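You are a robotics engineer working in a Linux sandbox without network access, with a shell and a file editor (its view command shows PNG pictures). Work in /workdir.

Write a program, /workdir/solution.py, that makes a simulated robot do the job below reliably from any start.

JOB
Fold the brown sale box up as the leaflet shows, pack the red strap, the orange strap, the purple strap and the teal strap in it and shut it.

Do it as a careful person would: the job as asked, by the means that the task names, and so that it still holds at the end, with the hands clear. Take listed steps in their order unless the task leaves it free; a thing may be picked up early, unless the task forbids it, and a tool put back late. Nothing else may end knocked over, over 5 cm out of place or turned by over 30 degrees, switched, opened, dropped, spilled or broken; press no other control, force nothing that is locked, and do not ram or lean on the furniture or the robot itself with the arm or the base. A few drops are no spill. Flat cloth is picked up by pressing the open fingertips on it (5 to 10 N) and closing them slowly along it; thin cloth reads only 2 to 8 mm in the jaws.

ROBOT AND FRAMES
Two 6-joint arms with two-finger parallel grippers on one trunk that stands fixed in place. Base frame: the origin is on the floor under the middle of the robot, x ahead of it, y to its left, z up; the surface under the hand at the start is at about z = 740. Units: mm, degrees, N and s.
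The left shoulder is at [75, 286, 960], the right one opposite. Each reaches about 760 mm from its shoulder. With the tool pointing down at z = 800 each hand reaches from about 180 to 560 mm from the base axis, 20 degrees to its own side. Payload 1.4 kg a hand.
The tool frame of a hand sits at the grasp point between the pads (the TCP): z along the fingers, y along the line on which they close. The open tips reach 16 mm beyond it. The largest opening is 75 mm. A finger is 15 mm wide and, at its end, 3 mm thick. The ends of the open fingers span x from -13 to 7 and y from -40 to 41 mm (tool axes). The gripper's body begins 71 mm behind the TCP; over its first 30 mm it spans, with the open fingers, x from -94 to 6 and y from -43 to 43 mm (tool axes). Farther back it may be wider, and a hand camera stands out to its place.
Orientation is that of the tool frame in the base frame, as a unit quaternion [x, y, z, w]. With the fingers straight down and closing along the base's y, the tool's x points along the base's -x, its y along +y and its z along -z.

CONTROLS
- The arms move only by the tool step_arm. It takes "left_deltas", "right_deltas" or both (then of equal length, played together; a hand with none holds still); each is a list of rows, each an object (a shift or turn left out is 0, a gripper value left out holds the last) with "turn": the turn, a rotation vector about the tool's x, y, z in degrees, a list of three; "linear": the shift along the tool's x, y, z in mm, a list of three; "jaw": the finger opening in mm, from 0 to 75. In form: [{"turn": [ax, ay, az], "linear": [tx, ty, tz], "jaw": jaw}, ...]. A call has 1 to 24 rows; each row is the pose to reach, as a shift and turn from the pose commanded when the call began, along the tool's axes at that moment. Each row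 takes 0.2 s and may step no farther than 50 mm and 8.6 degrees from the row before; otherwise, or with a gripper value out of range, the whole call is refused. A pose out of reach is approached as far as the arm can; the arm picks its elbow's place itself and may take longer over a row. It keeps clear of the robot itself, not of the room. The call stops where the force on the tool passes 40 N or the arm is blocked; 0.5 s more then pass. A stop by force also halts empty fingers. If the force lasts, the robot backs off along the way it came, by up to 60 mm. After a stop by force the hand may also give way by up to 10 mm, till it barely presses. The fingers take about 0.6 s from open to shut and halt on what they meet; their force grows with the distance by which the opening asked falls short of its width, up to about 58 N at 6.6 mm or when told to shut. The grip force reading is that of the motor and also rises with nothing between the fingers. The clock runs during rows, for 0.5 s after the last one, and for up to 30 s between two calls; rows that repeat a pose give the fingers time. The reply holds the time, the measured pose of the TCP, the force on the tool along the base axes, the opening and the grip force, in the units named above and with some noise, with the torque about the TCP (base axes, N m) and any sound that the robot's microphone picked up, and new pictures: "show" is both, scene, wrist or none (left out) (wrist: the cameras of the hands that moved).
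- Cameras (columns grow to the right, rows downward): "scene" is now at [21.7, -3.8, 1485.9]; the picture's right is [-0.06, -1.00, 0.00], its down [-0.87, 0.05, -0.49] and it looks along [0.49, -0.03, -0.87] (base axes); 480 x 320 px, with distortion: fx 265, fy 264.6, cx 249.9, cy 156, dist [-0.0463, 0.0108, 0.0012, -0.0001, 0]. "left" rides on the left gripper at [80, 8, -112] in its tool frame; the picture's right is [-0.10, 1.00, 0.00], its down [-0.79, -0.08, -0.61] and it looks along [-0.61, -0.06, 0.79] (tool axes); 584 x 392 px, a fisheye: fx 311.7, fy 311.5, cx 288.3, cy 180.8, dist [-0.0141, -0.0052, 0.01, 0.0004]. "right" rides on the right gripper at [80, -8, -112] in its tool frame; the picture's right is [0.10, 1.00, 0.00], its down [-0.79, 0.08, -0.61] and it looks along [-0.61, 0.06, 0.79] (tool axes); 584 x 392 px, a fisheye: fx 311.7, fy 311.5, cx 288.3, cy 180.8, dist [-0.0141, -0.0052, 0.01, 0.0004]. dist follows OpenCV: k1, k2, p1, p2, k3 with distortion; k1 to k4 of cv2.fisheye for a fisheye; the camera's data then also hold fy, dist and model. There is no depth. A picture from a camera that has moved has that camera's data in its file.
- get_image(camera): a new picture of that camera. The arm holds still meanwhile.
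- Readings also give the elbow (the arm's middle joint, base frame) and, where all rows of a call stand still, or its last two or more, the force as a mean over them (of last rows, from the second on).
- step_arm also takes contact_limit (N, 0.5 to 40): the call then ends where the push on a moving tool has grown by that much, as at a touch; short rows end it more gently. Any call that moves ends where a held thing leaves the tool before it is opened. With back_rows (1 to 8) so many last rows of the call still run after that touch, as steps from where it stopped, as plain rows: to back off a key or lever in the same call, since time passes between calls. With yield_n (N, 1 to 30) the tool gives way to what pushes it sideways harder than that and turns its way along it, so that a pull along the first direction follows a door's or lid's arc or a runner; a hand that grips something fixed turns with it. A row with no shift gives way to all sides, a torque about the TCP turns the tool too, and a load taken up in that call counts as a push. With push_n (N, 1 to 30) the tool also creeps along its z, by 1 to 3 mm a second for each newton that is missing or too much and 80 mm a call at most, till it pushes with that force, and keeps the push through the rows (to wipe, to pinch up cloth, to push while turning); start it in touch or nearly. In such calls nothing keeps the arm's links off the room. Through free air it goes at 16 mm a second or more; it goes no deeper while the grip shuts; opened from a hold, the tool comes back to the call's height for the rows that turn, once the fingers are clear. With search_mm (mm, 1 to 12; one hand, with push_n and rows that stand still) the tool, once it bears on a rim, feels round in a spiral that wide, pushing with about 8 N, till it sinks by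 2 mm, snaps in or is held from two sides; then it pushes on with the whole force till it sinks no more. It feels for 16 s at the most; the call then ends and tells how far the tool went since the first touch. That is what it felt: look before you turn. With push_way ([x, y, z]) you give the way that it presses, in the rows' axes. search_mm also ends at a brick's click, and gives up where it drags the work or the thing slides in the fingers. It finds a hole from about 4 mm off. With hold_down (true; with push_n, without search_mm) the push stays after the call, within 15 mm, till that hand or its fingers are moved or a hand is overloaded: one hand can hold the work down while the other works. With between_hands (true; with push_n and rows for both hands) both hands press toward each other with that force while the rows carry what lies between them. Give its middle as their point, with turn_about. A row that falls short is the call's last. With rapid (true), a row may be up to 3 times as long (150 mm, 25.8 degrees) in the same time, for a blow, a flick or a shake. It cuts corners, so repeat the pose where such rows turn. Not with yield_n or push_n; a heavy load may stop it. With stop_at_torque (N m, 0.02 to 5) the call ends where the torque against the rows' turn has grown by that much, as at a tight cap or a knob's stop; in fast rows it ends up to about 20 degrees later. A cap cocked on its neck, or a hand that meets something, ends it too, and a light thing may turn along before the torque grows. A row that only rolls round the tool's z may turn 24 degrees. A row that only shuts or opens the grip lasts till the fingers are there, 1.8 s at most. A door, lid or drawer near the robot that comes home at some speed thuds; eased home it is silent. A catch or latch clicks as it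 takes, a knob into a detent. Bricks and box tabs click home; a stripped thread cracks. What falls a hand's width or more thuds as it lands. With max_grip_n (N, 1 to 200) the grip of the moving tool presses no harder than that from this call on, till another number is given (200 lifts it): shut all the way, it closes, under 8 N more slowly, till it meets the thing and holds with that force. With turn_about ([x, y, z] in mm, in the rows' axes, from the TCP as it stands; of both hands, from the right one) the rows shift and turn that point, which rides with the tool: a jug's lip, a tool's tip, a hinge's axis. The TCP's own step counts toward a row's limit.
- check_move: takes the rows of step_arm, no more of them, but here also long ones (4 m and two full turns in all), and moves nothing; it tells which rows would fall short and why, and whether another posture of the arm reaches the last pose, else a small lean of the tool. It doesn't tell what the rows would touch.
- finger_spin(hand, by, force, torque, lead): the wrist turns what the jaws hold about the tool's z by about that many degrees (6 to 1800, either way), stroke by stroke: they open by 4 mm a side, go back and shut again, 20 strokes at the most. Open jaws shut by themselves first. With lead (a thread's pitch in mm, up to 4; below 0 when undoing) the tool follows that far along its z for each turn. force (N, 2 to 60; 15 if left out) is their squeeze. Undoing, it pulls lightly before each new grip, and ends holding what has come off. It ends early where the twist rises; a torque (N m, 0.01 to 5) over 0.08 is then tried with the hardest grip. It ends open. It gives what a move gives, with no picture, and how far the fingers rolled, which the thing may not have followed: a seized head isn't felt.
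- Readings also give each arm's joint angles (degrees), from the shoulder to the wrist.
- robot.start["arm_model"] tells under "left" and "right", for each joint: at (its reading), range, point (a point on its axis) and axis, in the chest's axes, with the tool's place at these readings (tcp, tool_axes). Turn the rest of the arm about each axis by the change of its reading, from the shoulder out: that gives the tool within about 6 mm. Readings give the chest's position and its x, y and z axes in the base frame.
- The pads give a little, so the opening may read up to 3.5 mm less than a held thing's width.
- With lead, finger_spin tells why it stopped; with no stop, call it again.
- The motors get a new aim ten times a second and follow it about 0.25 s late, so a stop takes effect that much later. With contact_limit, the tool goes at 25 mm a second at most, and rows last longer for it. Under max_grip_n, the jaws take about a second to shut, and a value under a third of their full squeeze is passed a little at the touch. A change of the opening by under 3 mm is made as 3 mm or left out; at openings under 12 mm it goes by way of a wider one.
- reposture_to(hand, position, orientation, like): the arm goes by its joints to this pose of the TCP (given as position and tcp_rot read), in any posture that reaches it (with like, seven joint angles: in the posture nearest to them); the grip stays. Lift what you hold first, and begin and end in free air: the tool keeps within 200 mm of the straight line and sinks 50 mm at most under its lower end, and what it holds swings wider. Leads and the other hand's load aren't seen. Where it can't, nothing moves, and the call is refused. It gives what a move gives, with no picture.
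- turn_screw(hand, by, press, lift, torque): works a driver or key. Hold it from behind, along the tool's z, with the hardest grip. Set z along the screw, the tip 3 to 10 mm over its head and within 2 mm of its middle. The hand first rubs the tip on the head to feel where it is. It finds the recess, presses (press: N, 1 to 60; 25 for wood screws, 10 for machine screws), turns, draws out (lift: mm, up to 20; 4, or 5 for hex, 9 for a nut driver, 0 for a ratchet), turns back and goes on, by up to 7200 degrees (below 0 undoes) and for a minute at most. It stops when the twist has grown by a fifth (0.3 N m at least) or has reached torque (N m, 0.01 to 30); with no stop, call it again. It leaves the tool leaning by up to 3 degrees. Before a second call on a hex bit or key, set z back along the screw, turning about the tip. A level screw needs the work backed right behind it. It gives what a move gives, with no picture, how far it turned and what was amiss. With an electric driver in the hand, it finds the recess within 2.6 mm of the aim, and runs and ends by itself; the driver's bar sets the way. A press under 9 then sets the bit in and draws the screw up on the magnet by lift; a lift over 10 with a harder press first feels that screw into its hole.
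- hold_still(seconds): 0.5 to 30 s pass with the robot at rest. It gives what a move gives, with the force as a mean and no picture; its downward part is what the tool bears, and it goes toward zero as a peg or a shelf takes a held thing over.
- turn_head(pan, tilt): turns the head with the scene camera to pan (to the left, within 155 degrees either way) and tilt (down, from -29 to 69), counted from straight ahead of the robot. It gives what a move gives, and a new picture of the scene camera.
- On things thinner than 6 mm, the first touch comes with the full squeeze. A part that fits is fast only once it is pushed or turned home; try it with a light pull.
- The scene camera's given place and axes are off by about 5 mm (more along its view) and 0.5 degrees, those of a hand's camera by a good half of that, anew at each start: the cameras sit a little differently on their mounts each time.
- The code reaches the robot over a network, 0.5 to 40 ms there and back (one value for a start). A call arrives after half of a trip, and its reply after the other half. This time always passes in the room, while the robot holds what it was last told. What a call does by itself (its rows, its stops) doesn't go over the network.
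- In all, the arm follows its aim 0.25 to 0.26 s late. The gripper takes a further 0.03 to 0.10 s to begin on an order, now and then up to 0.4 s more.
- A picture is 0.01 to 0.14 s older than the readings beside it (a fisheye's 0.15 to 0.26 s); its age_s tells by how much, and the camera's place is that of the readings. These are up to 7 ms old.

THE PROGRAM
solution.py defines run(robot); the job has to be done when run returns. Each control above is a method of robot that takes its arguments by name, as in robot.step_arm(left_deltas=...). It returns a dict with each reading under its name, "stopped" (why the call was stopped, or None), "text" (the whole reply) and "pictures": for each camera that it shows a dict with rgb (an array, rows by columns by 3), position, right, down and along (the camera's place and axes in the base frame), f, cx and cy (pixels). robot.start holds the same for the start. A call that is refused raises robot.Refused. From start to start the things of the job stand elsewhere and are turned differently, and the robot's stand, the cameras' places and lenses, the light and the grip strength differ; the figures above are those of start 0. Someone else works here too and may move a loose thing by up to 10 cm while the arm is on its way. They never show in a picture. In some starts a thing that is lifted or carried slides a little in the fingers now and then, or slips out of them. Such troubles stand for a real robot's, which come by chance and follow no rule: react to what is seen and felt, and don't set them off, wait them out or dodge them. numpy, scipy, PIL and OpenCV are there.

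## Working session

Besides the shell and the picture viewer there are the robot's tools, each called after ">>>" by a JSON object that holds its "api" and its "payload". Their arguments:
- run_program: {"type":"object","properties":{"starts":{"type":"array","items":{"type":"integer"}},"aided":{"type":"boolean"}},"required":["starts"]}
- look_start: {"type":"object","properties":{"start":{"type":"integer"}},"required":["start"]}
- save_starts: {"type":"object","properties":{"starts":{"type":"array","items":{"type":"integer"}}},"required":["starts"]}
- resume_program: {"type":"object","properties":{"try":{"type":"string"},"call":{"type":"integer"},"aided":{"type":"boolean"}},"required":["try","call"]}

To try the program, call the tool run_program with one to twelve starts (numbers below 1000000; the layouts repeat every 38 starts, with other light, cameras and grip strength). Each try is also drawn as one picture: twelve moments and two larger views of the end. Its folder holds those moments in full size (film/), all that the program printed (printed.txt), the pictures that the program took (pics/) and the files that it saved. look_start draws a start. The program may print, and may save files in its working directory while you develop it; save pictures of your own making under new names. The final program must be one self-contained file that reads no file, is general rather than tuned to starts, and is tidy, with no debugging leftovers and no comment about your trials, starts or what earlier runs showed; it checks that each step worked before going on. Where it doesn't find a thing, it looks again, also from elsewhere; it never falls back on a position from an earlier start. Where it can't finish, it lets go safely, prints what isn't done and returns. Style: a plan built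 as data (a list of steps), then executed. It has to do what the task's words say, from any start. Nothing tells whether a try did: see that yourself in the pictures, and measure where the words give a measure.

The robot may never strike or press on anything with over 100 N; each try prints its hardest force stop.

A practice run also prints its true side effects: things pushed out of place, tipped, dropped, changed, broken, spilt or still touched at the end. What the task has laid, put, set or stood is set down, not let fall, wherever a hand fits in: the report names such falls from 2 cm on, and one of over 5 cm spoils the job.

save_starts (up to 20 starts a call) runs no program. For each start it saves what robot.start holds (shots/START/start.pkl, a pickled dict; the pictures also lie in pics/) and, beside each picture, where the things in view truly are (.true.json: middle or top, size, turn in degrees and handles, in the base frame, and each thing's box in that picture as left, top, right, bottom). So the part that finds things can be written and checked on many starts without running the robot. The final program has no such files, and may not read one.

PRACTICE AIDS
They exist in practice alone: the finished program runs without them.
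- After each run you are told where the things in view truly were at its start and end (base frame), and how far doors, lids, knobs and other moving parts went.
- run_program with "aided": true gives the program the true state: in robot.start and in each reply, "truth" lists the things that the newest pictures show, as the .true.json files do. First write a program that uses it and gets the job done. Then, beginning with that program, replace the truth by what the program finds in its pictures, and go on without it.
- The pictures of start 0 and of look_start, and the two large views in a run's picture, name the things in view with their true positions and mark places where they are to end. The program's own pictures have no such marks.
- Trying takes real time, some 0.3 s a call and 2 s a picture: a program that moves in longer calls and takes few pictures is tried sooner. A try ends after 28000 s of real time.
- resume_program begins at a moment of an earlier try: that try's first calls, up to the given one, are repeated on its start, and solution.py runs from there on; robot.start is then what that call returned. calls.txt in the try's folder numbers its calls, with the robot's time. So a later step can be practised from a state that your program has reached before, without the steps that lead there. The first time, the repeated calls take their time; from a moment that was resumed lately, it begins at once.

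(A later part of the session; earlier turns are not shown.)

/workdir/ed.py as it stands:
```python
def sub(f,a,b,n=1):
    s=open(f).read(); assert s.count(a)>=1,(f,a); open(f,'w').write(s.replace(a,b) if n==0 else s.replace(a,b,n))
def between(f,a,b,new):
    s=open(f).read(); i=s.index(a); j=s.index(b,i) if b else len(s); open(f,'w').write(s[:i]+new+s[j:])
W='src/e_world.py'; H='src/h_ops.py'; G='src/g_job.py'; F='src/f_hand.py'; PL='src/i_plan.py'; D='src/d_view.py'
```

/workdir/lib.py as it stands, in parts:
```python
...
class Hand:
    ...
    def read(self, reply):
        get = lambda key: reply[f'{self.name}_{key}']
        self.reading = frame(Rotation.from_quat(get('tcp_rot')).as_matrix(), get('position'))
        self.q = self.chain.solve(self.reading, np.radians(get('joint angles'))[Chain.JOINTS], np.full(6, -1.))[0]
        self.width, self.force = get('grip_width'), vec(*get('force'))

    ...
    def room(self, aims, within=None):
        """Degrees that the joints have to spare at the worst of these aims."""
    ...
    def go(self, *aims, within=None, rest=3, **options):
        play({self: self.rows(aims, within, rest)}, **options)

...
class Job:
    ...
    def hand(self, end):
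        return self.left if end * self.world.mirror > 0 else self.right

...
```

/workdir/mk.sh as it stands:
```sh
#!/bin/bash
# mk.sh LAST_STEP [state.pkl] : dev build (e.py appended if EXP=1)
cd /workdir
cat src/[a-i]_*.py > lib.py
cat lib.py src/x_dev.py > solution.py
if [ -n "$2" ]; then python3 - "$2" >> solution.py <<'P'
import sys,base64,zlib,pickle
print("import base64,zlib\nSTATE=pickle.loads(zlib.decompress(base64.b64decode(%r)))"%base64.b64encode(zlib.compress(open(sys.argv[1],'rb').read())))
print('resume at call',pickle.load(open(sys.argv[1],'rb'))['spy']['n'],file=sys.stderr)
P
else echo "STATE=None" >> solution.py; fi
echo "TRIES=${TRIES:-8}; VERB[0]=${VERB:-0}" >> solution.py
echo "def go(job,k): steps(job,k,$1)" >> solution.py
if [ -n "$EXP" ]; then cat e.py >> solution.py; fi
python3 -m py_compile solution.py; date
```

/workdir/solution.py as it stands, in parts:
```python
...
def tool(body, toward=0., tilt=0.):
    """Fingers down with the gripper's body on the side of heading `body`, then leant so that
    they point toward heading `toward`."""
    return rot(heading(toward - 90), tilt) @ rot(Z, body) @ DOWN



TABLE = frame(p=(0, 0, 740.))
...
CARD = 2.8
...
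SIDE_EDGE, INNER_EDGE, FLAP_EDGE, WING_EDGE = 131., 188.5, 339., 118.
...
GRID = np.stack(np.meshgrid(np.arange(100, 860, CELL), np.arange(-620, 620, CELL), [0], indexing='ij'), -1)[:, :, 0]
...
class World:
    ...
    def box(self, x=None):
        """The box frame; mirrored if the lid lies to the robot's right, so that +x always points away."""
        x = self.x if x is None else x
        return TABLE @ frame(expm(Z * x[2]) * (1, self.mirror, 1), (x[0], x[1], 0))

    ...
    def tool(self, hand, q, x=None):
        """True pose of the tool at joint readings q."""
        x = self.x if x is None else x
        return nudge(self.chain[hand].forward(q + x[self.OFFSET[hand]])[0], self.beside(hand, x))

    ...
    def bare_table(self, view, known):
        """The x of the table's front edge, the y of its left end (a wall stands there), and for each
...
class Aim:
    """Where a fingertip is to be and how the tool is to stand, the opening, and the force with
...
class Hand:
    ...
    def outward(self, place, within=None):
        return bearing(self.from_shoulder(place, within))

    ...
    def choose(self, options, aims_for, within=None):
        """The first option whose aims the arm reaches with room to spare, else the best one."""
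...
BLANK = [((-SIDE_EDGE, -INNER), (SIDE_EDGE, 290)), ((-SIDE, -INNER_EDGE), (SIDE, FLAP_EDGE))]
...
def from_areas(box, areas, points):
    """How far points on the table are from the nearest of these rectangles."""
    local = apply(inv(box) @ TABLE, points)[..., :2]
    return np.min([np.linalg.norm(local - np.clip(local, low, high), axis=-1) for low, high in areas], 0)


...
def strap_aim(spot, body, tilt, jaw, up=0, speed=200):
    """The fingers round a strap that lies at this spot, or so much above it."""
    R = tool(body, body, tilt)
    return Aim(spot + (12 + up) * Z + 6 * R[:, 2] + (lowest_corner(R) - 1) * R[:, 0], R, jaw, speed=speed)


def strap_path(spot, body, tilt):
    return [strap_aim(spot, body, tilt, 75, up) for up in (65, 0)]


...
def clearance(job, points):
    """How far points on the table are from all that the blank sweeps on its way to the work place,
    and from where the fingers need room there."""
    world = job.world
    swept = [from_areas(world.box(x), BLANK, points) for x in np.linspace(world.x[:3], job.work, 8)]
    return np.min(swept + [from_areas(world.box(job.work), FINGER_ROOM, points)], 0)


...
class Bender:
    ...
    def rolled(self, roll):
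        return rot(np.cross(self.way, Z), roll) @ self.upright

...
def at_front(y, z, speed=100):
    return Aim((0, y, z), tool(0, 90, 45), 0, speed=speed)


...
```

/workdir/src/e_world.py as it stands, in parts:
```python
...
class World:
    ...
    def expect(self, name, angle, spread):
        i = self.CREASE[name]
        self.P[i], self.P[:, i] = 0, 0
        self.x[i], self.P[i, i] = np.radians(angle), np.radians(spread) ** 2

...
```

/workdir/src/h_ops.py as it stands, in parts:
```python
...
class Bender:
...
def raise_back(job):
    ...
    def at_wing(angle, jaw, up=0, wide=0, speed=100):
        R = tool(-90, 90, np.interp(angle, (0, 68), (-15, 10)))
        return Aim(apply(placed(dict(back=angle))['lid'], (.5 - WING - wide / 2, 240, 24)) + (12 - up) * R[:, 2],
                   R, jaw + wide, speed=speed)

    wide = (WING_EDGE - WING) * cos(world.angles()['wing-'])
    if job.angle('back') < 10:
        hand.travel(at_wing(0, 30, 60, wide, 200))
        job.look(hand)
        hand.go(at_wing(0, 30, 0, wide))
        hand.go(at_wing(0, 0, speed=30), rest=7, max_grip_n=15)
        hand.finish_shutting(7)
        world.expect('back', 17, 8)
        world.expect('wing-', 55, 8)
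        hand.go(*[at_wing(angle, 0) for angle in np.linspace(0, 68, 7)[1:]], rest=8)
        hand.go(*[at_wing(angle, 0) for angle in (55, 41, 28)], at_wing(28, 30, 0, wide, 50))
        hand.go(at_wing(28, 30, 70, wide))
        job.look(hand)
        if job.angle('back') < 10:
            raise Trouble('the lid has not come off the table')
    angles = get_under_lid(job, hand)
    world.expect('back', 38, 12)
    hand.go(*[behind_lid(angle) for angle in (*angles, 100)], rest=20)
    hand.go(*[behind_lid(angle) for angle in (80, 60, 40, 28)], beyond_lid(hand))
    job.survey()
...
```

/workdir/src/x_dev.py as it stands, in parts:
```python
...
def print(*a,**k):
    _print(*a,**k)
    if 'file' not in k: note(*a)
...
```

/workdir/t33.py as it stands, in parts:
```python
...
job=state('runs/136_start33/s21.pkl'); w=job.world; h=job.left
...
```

```bash
cd /workdir && python3 - <<'E'
from ed import *
sub(H,'''        world.expect('wing-', 55, 8)
        hand.go(*[at_wing(angle, 0) for angle in np.linspace(0, 68, 7)[1:]], rest=8)
''','''        world.expect('wing-', 55, 8)
        top = next((angle for angle in (68, 63) if hand.room([at_wing(angle, 0)]) > -5), 58)
        hand.go(*[at_wing(angle, 0) for angle in np.linspace(0, top, 7)[1:]], rest=8)
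''')
E
./mk.sh 21 runs/136_start33/s21.pkl; cat src/c_model.py src/d_view.py; sed -n 12,199p src/e_world.py
```

```text
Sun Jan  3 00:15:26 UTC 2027

# The blank, flat, in the box frame: origin on the table under the middle of the base, the lid
# toward +y.  A panel is (parent, point on its crease, way from the crease to the panel, outline).
CARD = 2.8
SIDE, EAR, FRONT, TOP, INNER, BACK, LID, FLAP, WING = 81.5, 83.1, 86.7, 135.6, 142.3, 86.6, 135.6, 298.6, 77.2
SIDE_EDGE, INNER_EDGE, FLAP_EDGE, WING_EDGE = 131., 188.5, 339., 118.


def both_sides(half):
    return half + [(-x, y) for x, y in half[::-1]]


PANELS = {
    'base': (None, None, None, both_sides([(SIDE, -FRONT), (SIDE, BACK)])),
    'front': ('base', (0, -FRONT), -Y, both_sides([(82.5, -TOP), (82.5, -FRONT)])),
    'top': ('front', (0, -TOP), -Y, both_sides([(79, -INNER), (79, -TOP)])),
    'inner': ('top', (0, -INNER), -Y, both_sides([(76.5, -INNER_EDGE), (79, -INNER)])),
    'back': ('base', (0, BACK), Y, both_sides([(82.5, BACK), (82.5, LID)])),
    'lid': ('back', (0, LID), Y, both_sides([(WING, LID), (WING, FLAP)])),
    'flap': ('lid', (0, FLAP), Y, both_sides([(73, FLAP), (61, FLAP_EDGE)]))}
for mark, s in (('+', 1), ('-', -1)):
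    for name, parent, crease, way, outline in (
            ('side', 'base', (SIDE, 0), s * X,
             [(SIDE, -EAR), (SIDE_EDGE, -EAR), (SIDE_EDGE, EAR), (SIDE, EAR)]),
            ('front ear', 'side' + mark, (0, -EAR), -Y,
             [(84.5, -EAR), (84.5, -141.3), (119.5, -141.3), (129.3, -123), (129.3, -EAR)]),
            ('back ear', 'side' + mark, (0, EAR), Y,
             [(84.5, EAR), (84.5, 139.5), (119.2, 139.5), (129.2, 120), (129.2, EAR)]),
            ('wing', 'lid', (WING, 0), s * X,
             [(WING, 140), (88.5, 146), (98, 155), (109.8, 171.5), (WING_EDGE, 187), (WING_EDGE, 276), (WING, 289.8)])):
        PANELS[name + mark] = (parent, (s * crease[0], crease[1]), way, [(s * x, y) for x, y in outline])
NAMES = list(PANELS)


def placed(angles):
    """Where each panel of the flat blank gets to when its creases stand at these angles."""
    out = {}
    for name, (parent, crease, way, _) in PANELS.items():
        out[name] = np.eye(4)
        if parent:
            pivot, R = vec(*crease, CARD / 2), rot(np.cross(way, Z), angles.get(name, 0.))
            out[name] = out[parent] @ frame(R, pivot - R @ pivot)
    return out


def family(name):
    return [name] + [n for child in NAMES if PANELS[child][0] == name for n in family(child)]


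def outline_marks(spacing=5.):
    """Points along all panel edges (flat blank), their outward normals and panel numbers; each panel's bounds."""
    points, normals, owners, walls = [], [], [], []
    for k, name in enumerate(NAMES):
        corners = np.array([(*c, CARD / 2) for c in PANELS[name][3]])
        walls.append([])
        for a, b in zip(corners, np.roll(corners, -1, 0)):
            out = unit(np.cross(b - a, Z))
            out *= np.sign(out @ (a - corners.mean(0)))
            walls[k].append((*out[:2], out @ a))
            count = int(np.linalg.norm(b - a) / spacing)
            for t in (np.arange(count) + .5) / max(count, 1):
                points.append(a + (b - a) * t), normals.append(out), owners.append(k)
    return np.array(points), np.array(normals), np.array(owners), [np.array(w) for w in walls]


MARKS, MARK_OUT, MARK_PANEL, WALLS = outline_marks()


def first_hit(panels, eye, targets):
    """How far along the rays from the eye through the targets the box is met (1: at the target)."""
    depth = np.full(len(targets), np.inf)
    for k, name in enumerate(NAMES):
        back = inv(panels[name])
        e, d = apply(back, eye), (targets - eye) @ back[:3, :3].T
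        for level in (0, CARD / 2, CARD):
            t = (level - e[2]) / np.where(np.abs(d[:, 2]) < 1e-9, 1e-9, d[:, 2])
            xy = e[:2] + t[:, None] * d[:, :2]
            hit = (t > 0) & (t < depth) & (xy @ WALLS[k][:, :2].T <= WALLS[k][:, 2]).all(1)
            depth[hit] = t[hit]
    return depth

# Hue, how far it may be off, least saturation and least brightness, once greys are made neutral.
COLOURS = {'card': (35, 8, .2, .15), 'red': (1, 12, .42, .2), 'orange': (21, 7.5, .5, .35),
           'purple': (263, 20, .3, .2), 'teal': (180, 16, .3, .2)}


class Picture:
    """One camera picture with its lens."""

    def __init__(self, data, hand=None):
        self.data, self.rgb, self.hand = data, np.asarray(data['rgb'], np.float32), hand and hand.name
        axes = np.array([data['right'], data['down'], data['along']], float).T
        self.pose = frame(expm(logm(axes)), data['position'])
        self.own = np.zeros(self.rgb.shape[:2], np.uint8)
        if hand:
            self.q, self.jaw, self.on_tool = hand.q, hand.width, inv(hand.reading) @ self.pose
            finger = vec((7, 0, 16), (7, 3, 16), (-5, 0, 16), (7, 30, -55), (-45, 0, -55), (7, 30, -72), (7, 0, -72))
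            body = [(x, y, z) for x in (8, -30) for y in (-60, -30, 0, 30, 60) for z in (-63, -120)]
            for part in [body] + [(finger + Y * self.jaw / 2) * (1, side, 1) for side in (-1, 1)]:
                pixels = self.project(apply(inv(self.on_tool), part)).astype(np.int32)
                cv2.fillConvexPoly(self.own, cv2.convexHull(pixels), 1)
            self.own = cv2.dilate(self.own, np.ones((9, 9)))
        smooth = cv2.GaussianBlur(self.rgb, (0, 0), .7)
        self.light = smooth.mean(2)
        self.brown = (smooth[..., 0] - smooth[..., 2]) / (self.light + 10)
        grey = (np.ptp(smooth, axis=2) < .3 * smooth.max(2)) & (self.light > .3 * np.percentile(self.light, 95))
        self.hsv = cv2.cvtColor(smooth / np.median(smooth[grey], 0), cv2.COLOR_RGB2HSV)

    def mask(self, colour):
        hue, within, saturation, value = COLOURS[colour]
        return np.float32((np.abs(wrap(self.hsv[..., 0] - hue)) < within) & (self.hsv[..., 1] > saturation)
                          & (self.hsv[..., 2] > value))

    def project(self, P):
        """Pixels of points given in the camera's own axes."""
        c, k = self.data, self.data['dist']
        x, y, z = np.moveaxis(P, -1, 0)
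        if c['model'] == 'fisheye':
            r = np.hypot(x, y) + 1e-9
            t = np.arctan2(r, z)
            scale = t * np.polyval([k[3], k[2], k[1], k[0], 1], t * t) / r
            u, v = x * scale, y * scale
        else:
            a, b = x / np.maximum(z, 1), y / np.maximum(z, 1)
            r2 = np.minimum(a * a + b * b, 2.5)
            scale = np.polyval([k[4], k[1], k[0], 1], r2)
            u = a * scale + 2 * k[2] * a * b + k[3] * (r2 + 2 * a * a)
            v = b * scale + k[2] * (r2 + 2 * b * b) + 2 * k[3] * a * b
        return np.stack([c['cx'] + c['f'] * u, c['cy'] + c['fy'] * v], -1)

    def sample(self, layer, uv, outside=np.nan):
        return map_coordinates(layer, [uv[..., 1], uv[..., 0]], order=1, cval=outside)

    def finger_end(self, guess):
        """Pixel of the dark fingertip that stands out upward near the guess, or None."""
        u, v = np.round(guess).astype(int)
        patch = self.rgb[v - 22:v + 34, u - 30:u + 31].mean(2)
        dark, clear = np.percentile(patch[-8:], 10), np.median(patch[:8])
        if clear < 1.5 * dark:
            return None
        _, labels = cv2.connectedComponents((patch < .65 * dark + .35 * clear).astype(np.uint8))
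        finger = labels == labels[-3, patch[-3].argmin()]
        top = np.flatnonzero(finger.any(1))[0]
        if not 4 < top < 44:
            return None
        middle = int(np.flatnonzero(finger[top + 2]).mean())
        if not 8 < middle < 52:
            return None
        end = patch[top - 4:top + 7, middle - 8:middle + 9]
        dark, clear = np.sort(end[-2:].ravel())[:4].mean(), np.median(end[:2])
        cover = np.clip(1.4 * (clear - end) / (clear - dark) - .2, 0, 1)
        row = np.interp(3, np.maximum.accumulate(cover.sum(1)), np.arange(11))
        band = cover[int(row) + 1:int(row) + 4].sum(0)
        if not 9 < band.sum() < 27:
            return None
        return vec(u - 38 + middle + band @ np.arange(17) / band.sum(), v - 26 + top + row)

    def card_edges(self, pixels, normals, reach):
        """Looks along each normal for the step from card to background.  Returns how far off it
        lies, where one was found, and where neither the frame nor a gripper is in the way."""
        far = np.ceil(reach.max(initial=3))
        steps = np.arange(-far - 4, far + 4.1, .5)
        lines = pixels[:, None] + normals[:, None] * steps[:, None]
        brown, light = self.sample(self.brown, lines), self.sample(self.light, lines)
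        drop = brown[:, 4:-12] - brown[:, 12:-4]
        usable = np.isfinite(drop) & (np.abs(steps[8:-8]) <= reach[:, None])
        drop = np.where(usable, drop, -1)
        rows, best = np.arange(len(pixels)), (drop - .002 * np.abs(steps[8:-8])).argmax(1)
        around = rows[:, None], best[:, None] + np.arange(17)
        edge, step = (brown * (light + 10))[around], brown[around][:, :3].mean(1) - brown[around][:, -3:].mean(1)
        inside, outside = edge[:, :3].mean(1), edge[:, -3:].mean(1)
        part = np.clip((edge[:, 2:-2] - outside[:, None]) / (inside - outside + 1e-9)[:, None], 0, 1).sum(1)
        miss = steps[best + 2] + .5 * (part - .5)
        free = self.sample(self.own, pixels, 1) == 0
        found = free & (drop[rows, best] > .2) & (step > .2) & (inside > 1.4 * outside)
        card = np.median(light[rows, best][found]) if found.any() else 100
        middle = len(steps) // 2
        return miss, found, found | free & (light[:, middle - 8:middle + 9].min(1) > .55 * card)

    def edge_strength(self, pixels, normals, bare):
        """From 0 to 1, how clearly an edge of card shows at each pixel: by colour against the bare
        background, by shade against other card.  NaN where the frame or a gripper is in the way."""
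        lines = pixels[:, None] + normals[:, None] * vec(-3.5, -1.5, 1.5, 3.5)[:, None]
        brown, light = self.sample(self.brown, lines), np.log(self.sample(self.light, lines) + 5)
        colour, shade = brown[:, :2] - brown[:, :1:-1], np.abs(light[:, :2] - light[:, :1:-1])
        strength = np.clip(np.where(bare[:, None], colour / .3, shade / .25), 0, 1).mean(1)
        gripper = (self.sample(self.hsv[..., 2], lines) < .45) & (brown < .3)
        hidden = (self.sample(self.own, pixels, 1) > 0) | gripper[:, 0] | gripper[:, -1] & ~bare
        return np.where(hidden, np.nan, strength)
    REST = {'left': slice(15, 21), 'right': slice(21, 27)}
    CREASE = {name: 32 + k for k, name in enumerate(NAMES) if k}
    REST_SPREAD = vec(1.2, 1.2, 1.2, .004, .004, .004)
    SURE = np.radians(3)
    LEVELLED = np.radians([0, 35, 95, 45, 90, 0])  # In this posture, joint offsets only turn the tool.

    def __init__(self, start):
        self.chain = {hand: Chain(start, hand) for hand in HANDS}
        self.level = {hand: self.chain[hand].forward(self.LEVELLED)[1] * (np.arange(6) < 3)[:, None] for hand in HANDS}
        self.mount = {hand: np.zeros(6) for hand in HANDS}
        self.seen_at = {hand: np.zeros(6) for hand in HANDS}
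        self.x, self.mirror = np.zeros(32 + len(NAMES)), 1
        offsets = np.radians([.7, .8, 1.4, 3.2, 1.6, 1.8])
        self.P = np.diag(np.r_[30, 30, .1, offsets, offsets, self.REST_SPREAD, self.REST_SPREAD,
                               5, 5, 8, .01, .01, .01, [.003] * (len(NAMES) - 1)] ** 2)

    def box(self, x=None):
        """The box frame; mirrored if the lid lies to the robot's right, so that +x always points away."""
        x = self.x if x is None else x
        return TABLE @ frame(expm(Z * x[2]) * (1, self.mirror, 1), (x[0], x[1], 0))

    def angles(self, x=None):
        x = self.x if x is None else x
        return {name: np.degrees(x[i]) for name, i in self.CREASE.items()}

    def beside(self, hand, x):
        """How far the tool is from where the joints, with their offsets, would put it."""
        return x[self.REST[hand]] - self.level[hand] @ x[self.OFFSET[hand]]

    def tool(self, hand, q, x=None):
        """True pose of the tool at joint readings q."""
        x = self.x if x is None else x
        return nudge(self.chain[hand].forward(q + x[self.OFFSET[hand]])[0], self.beside(hand, x))

    def joints(self, hand, T, q=None, firm=200):
        """Joint readings that truly put the tool at T, and the room left to the limits."""
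        offset, T = self.x[self.OFFSET[hand]], nudge(T, -self.beside(hand, self.x))
        q, room = self.chain[hand].solve(T, None if q is None else q + offset, offset, firm)
        return q - offset, room

    def loosen(self, shift=3., turn=1.5):
        self.P[self.BOX, self.BOX] += np.diag(vec(shift, shift, np.radians(turn)) ** 2)

    def expect(self, name, angle, spread):
        i = self.CREASE[name]
        self.P[i], self.P[:, i] = 0, 0
        self.x[i], self.P[i, i] = np.radians(angle), np.radians(spread) ** 2

    def camera(self, view, x=None):
        """True pose of a view's camera, the point about which its errors turn it, and how it
        moves with the filter's state."""
        x = self.x if x is None else x
        follows = np.zeros((6, len(x)))
        if view.hand is None:
            follows[:, self.SCENE] = np.eye(6)
            pose = nudge(view.pose, x[self.SCENE])
            return pose, pose[:3, 3], follows
        offset = self.OFFSET[view.hand]
        follows[:, offset] = self.chain[view.hand].forward(view.q + x[offset])[1] - self.level[view.hand]
        follows[:, self.REST[view.hand]] = np.eye(6)
        T = self.tool(view.hand, view.q, x)
        return T @ nudge(view.on_tool, self.mount[view.hand]), T[:3, 3], follows

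    def calibrate_mount(self, views):
        """Places a hand's camera on its tool by where the open fingertips show in its pictures."""
        ends = [vec(6.3, side * (views[0].jaw / 2 + 1.7), 15) for side in (-1, 1)]
        pixels = lambda d: views[0].project(apply(inv(nudge(views[0].on_tool, np.r_[d, 0, 0, 0])), ends))
        found = [[p for p in (view.finger_end(guess) for view in views) if p is not None] for guess in pixels([0] * 3)]
        if all(found):
            found, d = np.array([np.median(f, 0) for f in found]), np.zeros(3)
            for _ in range(3):
                J = np.array([(pixels(d + step) - pixels(d)).ravel() for step in np.eye(3)]).T
                d += np.linalg.solve(J.T @ J + .02 * np.eye(3), J.T @ (found - pixels(d)).ravel() - .02 * d)
            self.mount[views[0].hand][:3] = d

    def unsure(self):
        return [name for name, i in self.CREASE.items() if self.P[i, i] > self.SURE ** 2]

    def marks(self, x=None, which=slice(None)):
        """Places, outward ways and panel normals of the outline marks, in the box frame."""
        panels = placed(self.angles(x))
        T = np.array([panels[name] for name in NAMES])[MARK_PANEL[which]]
        turned = lambda v: np.einsum('nij,nj->ni', T[:, :3, :3], v[which])
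        return turned(MARKS) + T[:, :3, 3], turned(MARK_OUT), T[:, :3, 2]

    def outline(self, view, x, names):
        """The marks of these panels that stand out from what is behind them: numbers, places, pixels,
        outward normals in the picture, and whether it is the bare background that is behind them."""
        marks = np.flatnonzero(np.isin(MARK_PANEL, [NAMES.index(name) for name in names]))
        to_camera = inv(self.camera(view, x)[0]) @ self.box(x)
        eye, (P, out, up) = inv(to_camera)[:3, 3], self.marks(x, marks)
        across = unit(np.cross(np.cross(up, out), P - eye))
        across *= np.sign((across * out).sum(1))[:, None]
        P += up * (CARD / 2 * np.sign((across * up).sum(1)))[:, None]
        step = across * np.linalg.norm(P - eye, axis=1)[:, None]
        behind = first_hit(placed(self.angles(x)), eye, np.r_[P + .004 * step, P + .02 * step]).reshape(2, -1).min(0)
        pixels = view.project(apply(to_camera, P))
        normals = unit(view.project(apply(to_camera, P + across)) - pixels)
        return [a[behind > 1.025] for a in (marks, apply(self.box(x), P), pixels, normals, np.isinf(behind))]

    def slopes(self, view, x, P, marks, normals):
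        """How the marks move along their normals in the picture with the filter's state."""
        camera, centre, follows = self.camera(view, x)
        pixels = lambda P: (view.project(apply(inv(camera), P)) * normals).sum(1)
        now = pixels(P)
        g = np.array([(pixels(P + .1 * axis) - now) / .1 for axis in np.eye(3)]).T
        box, panels = self.box(x), placed(self.angles(x))
        J = -np.c_[g, np.cross(P - centre, g)] @ follows
        J[:, :2], J[:, 2] = g[:, :2], np.cross(P - box[:3, 3], g)[:, 2]
        for name, i in self.CREASE.items():
            _, crease, way, _ = PANELS[name]
            T = box @ panels[name]
            moves = np.isin(MARK_PANEL[marks], [NAMES.index(n) for n in family(name)])
            axis = self.mirror * T[:3, :3] @ np.cross(way, Z)
            J[:, i] = moves * (np.cross(P - apply(T, (*crease, CARD / 2)), g) @ axis)
        return J

    def age(self, hand, q):
        """The part of an arm's error that the joint offsets leave over fades as the arm moves; it is
        greater with the elbow stretched."""
        keep, i = np.exp(-np.linalg.norm(q - self.seen_at[hand]) / .5), self.REST[hand]
        spread = self.REST_SPREAD * (1 + max(0, 58 - np.degrees(q[2])) / 7)
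        self.x[i] *= keep
        self.P[i] *= keep
        self.P[:, i] *= keep
        self.P[i, i] += (1 - keep ** 2) * np.diag(spread ** 2)
        self.seen_at[hand] = q

    def fit(self, view, x):
        """Best state for this view, searched from x; its covariance; the share of the outline that
        shows where it should.  Panels on unsure creases are left out."""
        known, names = np.linalg.inv(self.P), set(NAMES).difference(*map(family, self.unsure()))
        for most in (36, 24, 14, 8, 5, 3, 3):
            *found, bare = self.outline(view, x, names)
            marks, P, pixels, normals = (a[bare] for a in found)
            if not len(marks):
                return x, self.P, 0
            J = self.slopes(view, x, P, marks, normals)
            reach = np.clip(2 + 3 * np.sqrt(np.einsum('ij,jk,ik->i', J, self.P, J)), 3, most)
            miss, found, in_view = view.card_edges(pixels, normals, reach)
            J, miss, reach, step = J[found], miss[found], reach[found], np.zeros(len(x))
            for tight in (1.5, 2.5, 4, 5):
                weight = 1 / (1 + ((miss - J @ step) / np.maximum(.8, reach / tight)) ** 2)
                weight /= np.maximum(1, reach / 4) ** 2
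                spread = np.linalg.inv(known + J.T @ (J * weight[:, None]))
                step = spread @ (J.T @ (weight * miss) - known @ (x - self.x))
            x = x + step
        return x, (spread + spread.T) / 2, (np.abs(miss - J @ step) < 1.5).sum() / max(in_view.sum(), 30)

    def search_crease(self, view, x, name):
        """The angle at which the edges of a panel, and of those on it, show best, if need be a few pixels
        beside their place; None if none stands out."""
        i, x = self.CREASE[name], x.copy()
        names = set(family(name)).difference(*[family(n) for n in self.unsure() if n in family(name)[1:]])
        expected, spread = np.degrees(self.x[i]), np.degrees(np.sqrt(self.P[i, i]))
        angles, scores = np.arange(max(expected - 2.5 * spread, -35 if 'ear' in name else -3), expected + 2.5 * spread, 1.5), []
        for angle in angles:
            x[i] = np.radians(angle)
            pixels, normals, bare = self.outline(view, x, names)[2:]
            scores.append([np.nansum(view.edge_strength(pixels + shift * normals, normals, bare) - .35)
                           - .5 * ((angle - expected) / spread) ** 2 - .1 * abs(shift) for shift in (0, -2, 2, -4, 4, -6, 6)])
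        scores = np.array(scores)
        return next((angles[best.argmax()] for best in (scores[:, 0], scores.max(1)) if best.max() > 3), None)

    def update(self, view):
        """Takes a view in, if the box shows in it about where it should; unsure creases are searched for."""
        if view.hand:
            self.age(view.hand, view.q)
        x, spread, share = self.fit(view, self.x)
        if share <= .5:
            return False
        if self.unsure():
            found = x.copy()
            for name in self.unsure():
                on_unsure = any(name in family(other)[1:] for other in self.unsure())
                angle = None if on_unsure else self.search_crease(view, found, name)
                if angle is not None:
                    self.expect(name, angle, 2)
                    found[self.CREASE[name]] = np.radians(angle)
            *better, share = self.fit(view, found)
            x, spread = better if share > .5 else (x, spread)
        self.x, self.P = x, spread
        return True

    def from_above(self, view, layer, level=0, grid=GRID):
        """A layer of the view as it would lie on the grid at this height over the table."""
        points = apply(inv(self.camera(view)[0]) @ TABLE, grid + level * Z)
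        return view.sample(layer, view.project(points), 0) * (points[..., 2] > 0)resume at call 570
```

>>> {"api": "resume_program", "payload": {"try": "runs/136_start33", "call": 570, "aided": true}}

```text
start 33: the program ran to its end; ended at 1089 s after 28 calls; force stops 0; side effects: none; picture: runs/137_start33/film.png
truly, at the start (base frame, mm): brown sale box middle [490.0, 85.0, 741.0], turned 17.0 degrees; red strap middle [565.0, 443.0, 750.0], turned 90.0 degrees; brown sale box inside top [490.0, 87.0, 743.0], turned 17.0 degrees; orange strap middle [291.0, 370.0, 750.0], turned -16.0 degrees; purple strap middle [403.0, -241.0, 750.0], turned -143.0 degrees; teal strap middle [601.0, -218.0, 750.0], turned -158.0 degrees; brown sale box left lid wing middle [333.0, 267.0, 741.0], turned to 0.0 degrees (shut 90.0, open 0.0); brown sale box left back ear middle [356.0, 159.0, 741.0], turned to 0.0 degrees (shut 90.0, open 0.0); brown sale box lid middle [426.0, 293.0, 741.0], turned to 0.0 degrees (shut 90.0, open 0.0); brown sale box back wall middle [457.0, 191.0, 741.0], turned to -0.0 degrees (shut 90.0, open 0.0); brown sale box left front ear middle [422.0, -54.0, 741.0], turned to -0.0 degrees (shut 90.0, open 0.0); brown sale box left side middle [389.0, 54.0, 741.0], turned to 0.0 degrees (shut 90.0, open 0.0); brown sale box lid flap middle [395.0, 389.0, 741.0], turned to 0.0 degrees (shut 90.0, open 0.0); brown sale box right lid wing middle [516.0, 324.0, 741.0], turned to 0.0 degrees (shut 90.0, open 0.0); brown sale box right back ear middle [558.0, 222.0, 741.0], turned to 0.0 degrees (shut 90.0, open 0.0); brown sale box front wall middle [523.0, -21.0, 741.0], turned to -0.0 degrees (shut 90.0, open 0.0)
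truly, at the end (base frame, mm): brown sale box middle [404.0, -53.0, 741.0], turned -7.0 degrees; red strap middle [439.0, -21.0, 753.0], turned 21.0 degrees; brown sale box inside top [404.0, -51.0, 743.0], turned -7.0 degrees; orange strap middle [375.0, -19.0, 753.0], turned -85.0 degrees; purple strap middle [424.0, -85.0, 753.0], turned -111.0 degrees; teal strap middle [367.0, -81.0, 753.0], turned -129.0 degrees; brown sale box left front ear middle [342.0, -129.0, 766.0], turned to 89.6 degrees (shut 90.0, open 0.0); brown sale box wall top middle [394.0, -136.0, 790.0], turned to 91.0 degrees (shut 90.0, open 0.0); blue cable middle [369.0, -505.0, 743.0]; brown sale box front wall middle [394.0, -139.0, 766.0], turned to 89.4 degrees (shut 90.0, open 0.0); brown sale box inner wall middle [395.0, -132.0, 766.0], turned to 88.1 degrees (shut 90.0, open 0.0); brown sale box lid flap middle [395.0, -125.0, 764.0], turned to 96.8 degrees (shut 90.0, open 0.0); blue plug middle [464.0, -482.0, 747.0], turned -90.0 degrees; red cable middle [367.0, -594.0, 743.0]; brown sale box left side middle [323.0, -43.0, 766.0], turned to 89.9 degrees (shut 90.0, open 0.0); brown sale box left lid wing middle [327.0, -41.0, 768.0], turned to 87.8 degrees (shut 90.0, open 0.0)
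truly, parts that move: brown sale box left lid wing turns from 90 (shut) to 0 (open) degrees: 0 at the start, 0 to 99.7 on the way, 87.8 at the end; brown sale box left back ear turns from 90 (shut) to 0 (open) degrees: 0 at the start, -31.1 to 172 on the way, 99.3 at the end; brown sale box lid turns from 90 (shut) to 0 (open) degrees: 0 at the start, -0.7 to 92 on the way, 92 at the end; brown sale box back wall turns from 90 (shut) to 0 (open) degrees: -0 at the start, -1.2 to 38.8 on the way, 37.5 at the end; brown sale box left front ear turns from 90 (shut) to 0 (open) degrees: -0 at the start, -30.8 to 172 on the way, 89.6 at the end; brown sale box left side turns from 90 (shut) to 0 (open) degrees: 0 at the start, 0 to 149.9 on the way, 89.9 at the end; brown sale box lid flap turns from 90 (shut) to 0 (open) degrees: 0 at the start, 0 to 172 on the way, 96.8 at the end; brown sale box right lid wing turns from 90 (shut) to 0 (open) degrees: 0 at the start, 0 to 171.5 on the way, 95.7 at the end
```

View /workdir/runs/137_start33/film.png

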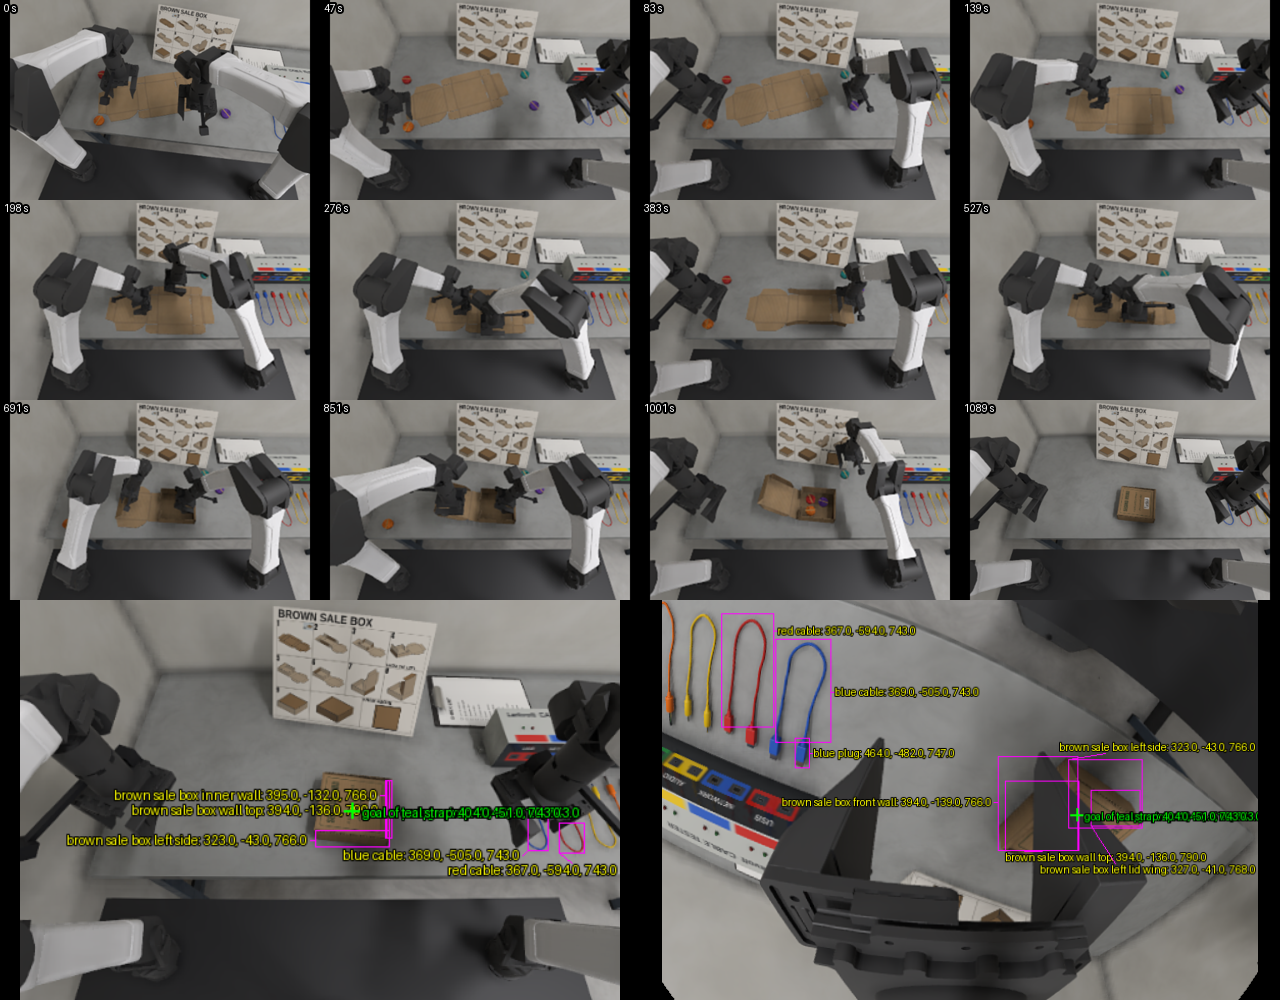

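```bash
cd /workdir && cp -r src src_bak18 && cat src/[a-i]_*.py > final.py && wc final.py && awk 'length>120{print FILENAME":"FNR": "length}' src/[a-i]_*.py | tr '\n' ' '; python3 - <<'E'
import ast,re,collections
s=open('final.py').read(); t=ast.parse(s)
names=set()
for n in ast.walk(t):
    if isinstance(n,(ast.FunctionDef,ast.ClassDef)): names.add(n.name)
    if isinstance(n,ast.Name) and isinstance(n.ctx,ast.Store): names.add(n.id)
    if isinstance(n,ast.Attribute) and isinstance(n.ctx,ast.Store): names.add(n.attr)
    if isinstance(n,ast.arg): names.add(n.arg)
print()
print([n for n in names if len(re.findall(r'\b'+n+r'\b',s))<2])
for f in ast.walk(t):
    if isinstance(f,ast.FunctionDef):
        st={n.id for n in ast.walk(f) if isinstance(n,ast.Name) and isinstance(n.ctx,ast.Store)}|{a.arg for a in f.args.args}
        ld={n.id for n in ast.walk(f) if isinstance(n,ast.Name) and isinstance(n.ctx,ast.Load)}
        if st-ld-{'_'}: print(f.name,st-ld-{'_'})
E
python3 -m pyflakes final.py 2>&1 | head -3; grep -n "#" final.py
```

```text
 1738 11273 87739 final.py
src/e_world.py:167: 128 src/e_world.py:172: 126 src/h_ops.py:5: 125 src/h_ops.py:35: 121 src/h_ops.py:81: 125 src/h_ops.py:133: 122 src/h_ops.py:138: 130 src/h_ops.py:230: 121 src/h_ops.py:245: 121 src/h_ops.py:286: 121 src/h_ops.py:321: 126 src/h_ops.py:335: 128 src/h_ops.py:514: 126 src/h_ops.py:584: 128 src/h_ops.py:696: 127 src/h_ops.py:720: 132 
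['run']
sample {'self'}
python3.13: No module named pyflakes
149:# The blank, flat, in the box frame: origin on the table under the middle of the base, the lid
150:# toward +y.  A panel is (parent, point on its crease, way from the crease to the panel, outline).
229:# Hue, how far it may be off, least saturation and least brightness, once greys are made neutral.
341:NARROW = 425.  # The least room to the left in which the arms can work.
352:    LEVELLED = np.radians([0, 35, 95, 45, 90, 0])  # In this posture, joint offsets only turn the tool.
618:    MOST_FOLDED = 152  # Degrees of the elbow; beyond them the forearm meets the trunk.
820:# Ways to hold the box down: the end whose hand does it, the place, the tool, the opening, the force.
947:# Rectangles in the box frame: the flat blank, and where the fingers need the table round it.
980:    leftmost = job.end - 475 - 75 * world.mirror  # The wrists need room by the wall, and by what stands on the right.
```

```bash
cd /workdir && awk 'length>120{print FILENAME":"FNR": "$0}' src/[a-i]_*.py; tail -c 60 src/a_math.py | cat -A | tail -4; head -5 src/b_kin.py | cat -A
```

```text
src/e_world.py:167:         angles, scores = np.arange(max(expected - 2.5 * spread, -35 if 'ear' in name else -3), expected + 2.5 * spread, 1.5), []
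src/e_world.py:172:                            - .5 * ((angle - expected) / spread) ** 2 - .1 * abs(shift) for shift in (0, -2, 2, -4, 4, -6, 6)])
src/h_ops.py:5: FINGER_ROOM = [((-25, -260), (45, 0)), ((-25, 0), (25, FLAP_EDGE + 30)), ((-150, 200), (150, 250)), ((-155, -55), (155, -5))]
src/h_ops.py:35:     job.edge, job.end, job.bare = world.bare_table(overview, (straps < 55) | (from_areas(world.box(), BLANK, GRID) < 20))
src/h_ops.py:81:     hand.go(strap_aim(spot, body, tilt, 75, up, 60), strap_aim(spot, body, tilt, 0, up), within=TABLE, rest=7, max_grip_n=20)
src/h_ops.py:133:     """Moves a strap aside if it lies far off, by the wall or by what stands on the right, or not so clear of the work."""
src/h_ops.py:138:         if not cramped and clearance(job, spot) > clear and hand.room(strap_path(spot, hand.outward(spot, TABLE), 16), TABLE) > 5:
src/h_ops.py:230:         self.pin, self.radius = self.crease - self.inside * self.way + CARD * Z, min(self.inside - 14, .72 * self.length)
src/h_ops.py:245:         return Aim(self.pin, self.rolled(roll), jaw, self.finger, -share * self.PRESS * Z - inward * self.way, **options)
src/h_ops.py:286:             hand.go(*[self.pinned(roll, 40, span=span, speed=10) for roll in (first, first, first + 1, 1)], max_grip_n=7)
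src/h_ops.py:321:                        for angle, roll, push in np.linspace((154, roll, 16), (most, 3, force), 6)[1:]], rest=8, max_grip_n=60)
src/h_ops.py:335:         self.hand.go(*[shut(angle, push=-inward * self.way, speed=70) for angle, inward in np.linspace((rest, 0), (138, 2), 7)],
src/h_ops.py:514:                   (35, 50, 21, 3, (0, -5)), (34, 41, 13, 1.4, (0, -5)), (32, 28, 6, 1.4, (0, -5)), (25, 16, 0, 1.4, (0, -4))):
src/h_ops.py:584:     return hand.choose([Aim((0, y, z), tool(0, -90, tilt), 0, speed=speed) for tilt in (62, 54, 46, 38, 30)], lambda aim: [aim])
src/h_ops.py:696:     play({hand: hand.rows([on_lid(lid, push=-3 * Z) for lid in lids]), guide: guide.rows([on_flap(lid, 108) for lid in lids])})
src/h_ops.py:720:             guide.go(at_front(-135, 10), *[at_front(y, z, 50) for y, z in ((-95, 10), (-95, 56), (-84, 72), (-82, 85), (-135, 85))])
$
$
$
TABLE = frame(p=(0, 0, 740.))$
$
class Chain:$
    """Kinematics of one arm; angles in radians."""$
    JOINTS = [0, 1, 3, 4, 5, 6]$
    STRAIGHT = np.radians(14)$
```

```bash
cd /workdir && python3 - <<'E'
from ed import *
sub('src/b_kin.py' if not W.startswith('/') else '/workdir/src/b_kin.py','\nclass Chain:','\n\nclass Chain:')
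sub(W,'''        angles, scores = np.arange(max(expected - 2.5 * spread, -35 if 'ear' in name else -3), expected + 2.5 * spread, 1.5), []
''','''        angles = np.arange(max(expected - 2.5 * spread, -35 if 'ear' in name else -3), expected + 2.5 * spread, 1.5)
        scores = []
''')
sub(W,'''- .1 * abs(shift) for shift in (0, -2''','''- .1 * abs(shift)
                           for shift in (0, -2''')
sub(H,'''((-25, 0), (25, FLAP_EDGE + 30)), ((-150''','''((-25, 0), (25, FLAP_EDGE + 30)),
               ((-150''')
sub(H,'''    job.edge, job.end, job.bare = world.bare_table(overview, (straps < 55) | (from_areas(world.box(), BLANK, GRID) < 20))
''','''    covered = (straps < 55) | (from_areas(world.box(), BLANK, GRID) < 20)
    job.edge, job.end, job.bare = world.bare_table(overview, covered)
''')
sub(H,'''strap_aim(spot, body, tilt, 0, up), within=TABLE, rest=7''','''strap_aim(spot, body, tilt, 0, up),
            within=TABLE, rest=7''')
sub(H,'''"""Moves a strap aside if it lies far off, by the wall or by what stands on the right, or not so clear of the work."""''',
'''"""Moves a strap aside if it lies far off, by the wall, by what stands on the right, or not so clear of the work."""''')
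sub(H,'''        if not cramped and clearance(job, spot) > clear and hand.room(strap_path(spot, hand.outward(spot, TABLE), 16), TABLE) > 5:
''','''        path = strap_path(spot, hand.outward(spot, TABLE), 16)
        if not cramped and clearance(job, spot) > clear and hand.room(path, TABLE) > 5:
''')
sub(H,'''        self.pin, self.radius = self.crease - self.inside * self.way + CARD * Z, min(self.inside - 14, .72 * self.length)
''','''        self.pin = self.crease - self.inside * self.way + CARD * Z
        self.radius = min(self.inside - 14, .72 * self.length)
''')
sub(H,'''        return Aim(self.pin, self.rolled(roll), jaw, self.finger, -share * self.PRESS * Z - inward * self.way, **options)
''','''        push = -share * self.PRESS * Z - inward * self.way
        return Aim(self.pin, self.rolled(roll), jaw, self.finger, push, **options)
''')
sub(H,'''(first, first, first + 1, 1)], max_grip_n=7)''','''(first, first, first + 1, 1)],
                    max_grip_n=7)''')
sub(H,'''(most, 3, force), 6)[1:]], rest=8''','''(most, 3, force), 6)[1:]],
                     rest=8''')
sub(H,'''speed=70) for angle, inward in np.linspace((rest, 0)''','''speed=70)
                       for angle, inward in np.linspace((rest, 0)''')
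sub(H,'''(32, 28, 6, 1.4, (0, -5)), (25''','''(32, 28, 6, 1.4, (0, -5)),
                  (25''')
sub(H,'''    return hand.choose([Aim((0, y, z), tool(0, -90, tilt), 0, speed=speed) for tilt in (62, 54, 46, 38, 30)], lambda aim: [aim])
''','''    aims = [Aim((0, y, z), tool(0, -90, tilt), 0, speed=speed) for tilt in (62, 54, 46, 38, 30)]
    return hand.choose(aims, lambda aim: [aim])
''')
sub(H,'''for lid in lids]), guide: guide''','''for lid in lids]),
          guide: guide''')
sub(H,'''            guide.go(at_front(-135, 10), *[at_front(y, z, 50) for y, z in ((-95, 10), (-95, 56), (-84, 72), (-82, 85), (-135, 85))])
''','''            under_flap = ((-95, 10), (-95, 56), (-84, 72), (-82, 85), (-135, 85))
            guide.go(at_front(-135, 10), *[at_front(y, z, 50) for y, z in under_flap])
''')
E
cat src/[a-i]_*.py > solution.py && python3 -m py_compile solution.py && awk 'length>120' solution.py; diff <(python3 -c "import ast;print(ast.unparse(ast.parse(open('final.py').read())))") <(python3 -c "import ast;print(ast.unparse(ast.parse(open('solution.py').read())))") | cut -c1-170; python3 - <<'E'
import re
s=open('/workdir/solution.py').read()
print(len(re.findall(r'\n\n\n\n',s)), [m[:50] for m in re.findall(r'[^\n]\n\n?(?:def|class) .*',s)])
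E
```

```text
444c444,445
<         angles, scores = (np.arange(max(expected - 2.5 * spread, -35 if 'ear' in name else -3), expected + 2.5 * spread, 1.5), [])
---
>         angles = np.arange(max(expected - 2.5 * spread, -35 if 'ear' in name else -3), expected + 2.5 * spread, 1.5)
>         scores = []
894c895,896
<     job.edge, job.end, job.bare = world.bare_table(overview, (straps < 55) | (from_areas(world.box(), BLANK, GRID) < 20))
---
>     covered = (straps < 55) | (from_areas(world.box(), BLANK, GRID) < 20)
>     job.edge, job.end, job.bare = world.bare_table(overview, covered)
978c980
<     """Moves a strap aside if it lies far off, by the wall or by what stands on the right, or not so clear of the work."""
---
>     """Moves a strap aside if it lies far off, by the wall, by what stands on the right, or not so clear of the work."""
983c985,986
<         if not cramped and clearance(job, spot) > clear and (hand.room(strap_path(spot, hand.outward(spot, TABLE), 16), TABLE) > 5):
---
>         path = strap_path(spot, hand.outward(spot, TABLE), 16)
>         if not cramped and clearance(job, spot) > clear and (hand.room(path, TABLE) > 5):
1066c1069,1070
<         self.pin, self.radius = (self.crease - self.inside * self.way + CARD * Z, min(self.inside - 14, 0.72 * self.length))
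---
>         self.pin = self.crease - self.inside * self.way + CARD * Z
>         self.radius = min(self.inside - 14, 0.72 * self.length)
1081c1085,1086
<         return Aim(self.pin, self.rolled(roll), jaw, self.finger, -share * self.PRESS * Z - inward * self.way, **options)
---
>         push = -share * self.PRESS * Z - inward * self.way
>         return Aim(self.pin, self.rolled(roll), jaw, self.finger, push, **options)
1389c1394,1395
<     return hand.choose([Aim((0, y, z), tool(0, -90, tilt), 0, speed=speed) for tilt in (62, 54, 46, 38, 30)], lambda aim: [aim])
---
>     aims = [Aim((0, y, z), tool(0, -90, tilt), 0, speed=speed) for tilt in (62, 54, 46, 38, 30)]
>     return hand.choose(aims, lambda aim: [aim])
1510c1516,1517
<             guide.go(at_front(-135, 10), *[at_front(y, z, 50) for y, z in ((-95, 10), (-95, 56), (-84, 72), (-82, 85), (-135, 85))])
---
>             under_flap = ((-95, 10), (-95, 56), (-84, 72), (-82, 85), (-135, 85))
>             guide.go(at_front(-135, 10), *[at_front(y, z, 50) for y, z in under_flap])
1 []
```

```bash
cd /workdir && cp solution.py final_v1.py && ls runs | sed 's/.*start//' | sort -n | uniq | tr '\n' ' '; echo; ls shots 2>/dev/null | sort -n | tr '\n' ' '; df -h /workdir | tail -1; python3 -c "print([(s,s%38) for s in (1036,1078,1120,1166,1205,1249,1271,1303,1334,1376)])"
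```

```text
0 1 2 3 4 5 6 7 8 9 10 11 12 13 14 15 16 17 18 19 20 21 22 23 24 25 26 27 28 29 30 31 32 33 34 35 36 37 
0 1 2 3 4 5 6 7 8 9 10 11 12 13 14 15 16 17 18 19 20 21 22 23 24 25 26 27 28 29 30 31 32 33 34 35 36 37 /dev/vda        252G  6.1G   76G   8% /
[(1036, 10), (1078, 14), (1120, 18), (1166, 26), (1205, 27), (1249, 33), (1271, 17), (1303, 11), (1334, 4), (1376, 8)]
```

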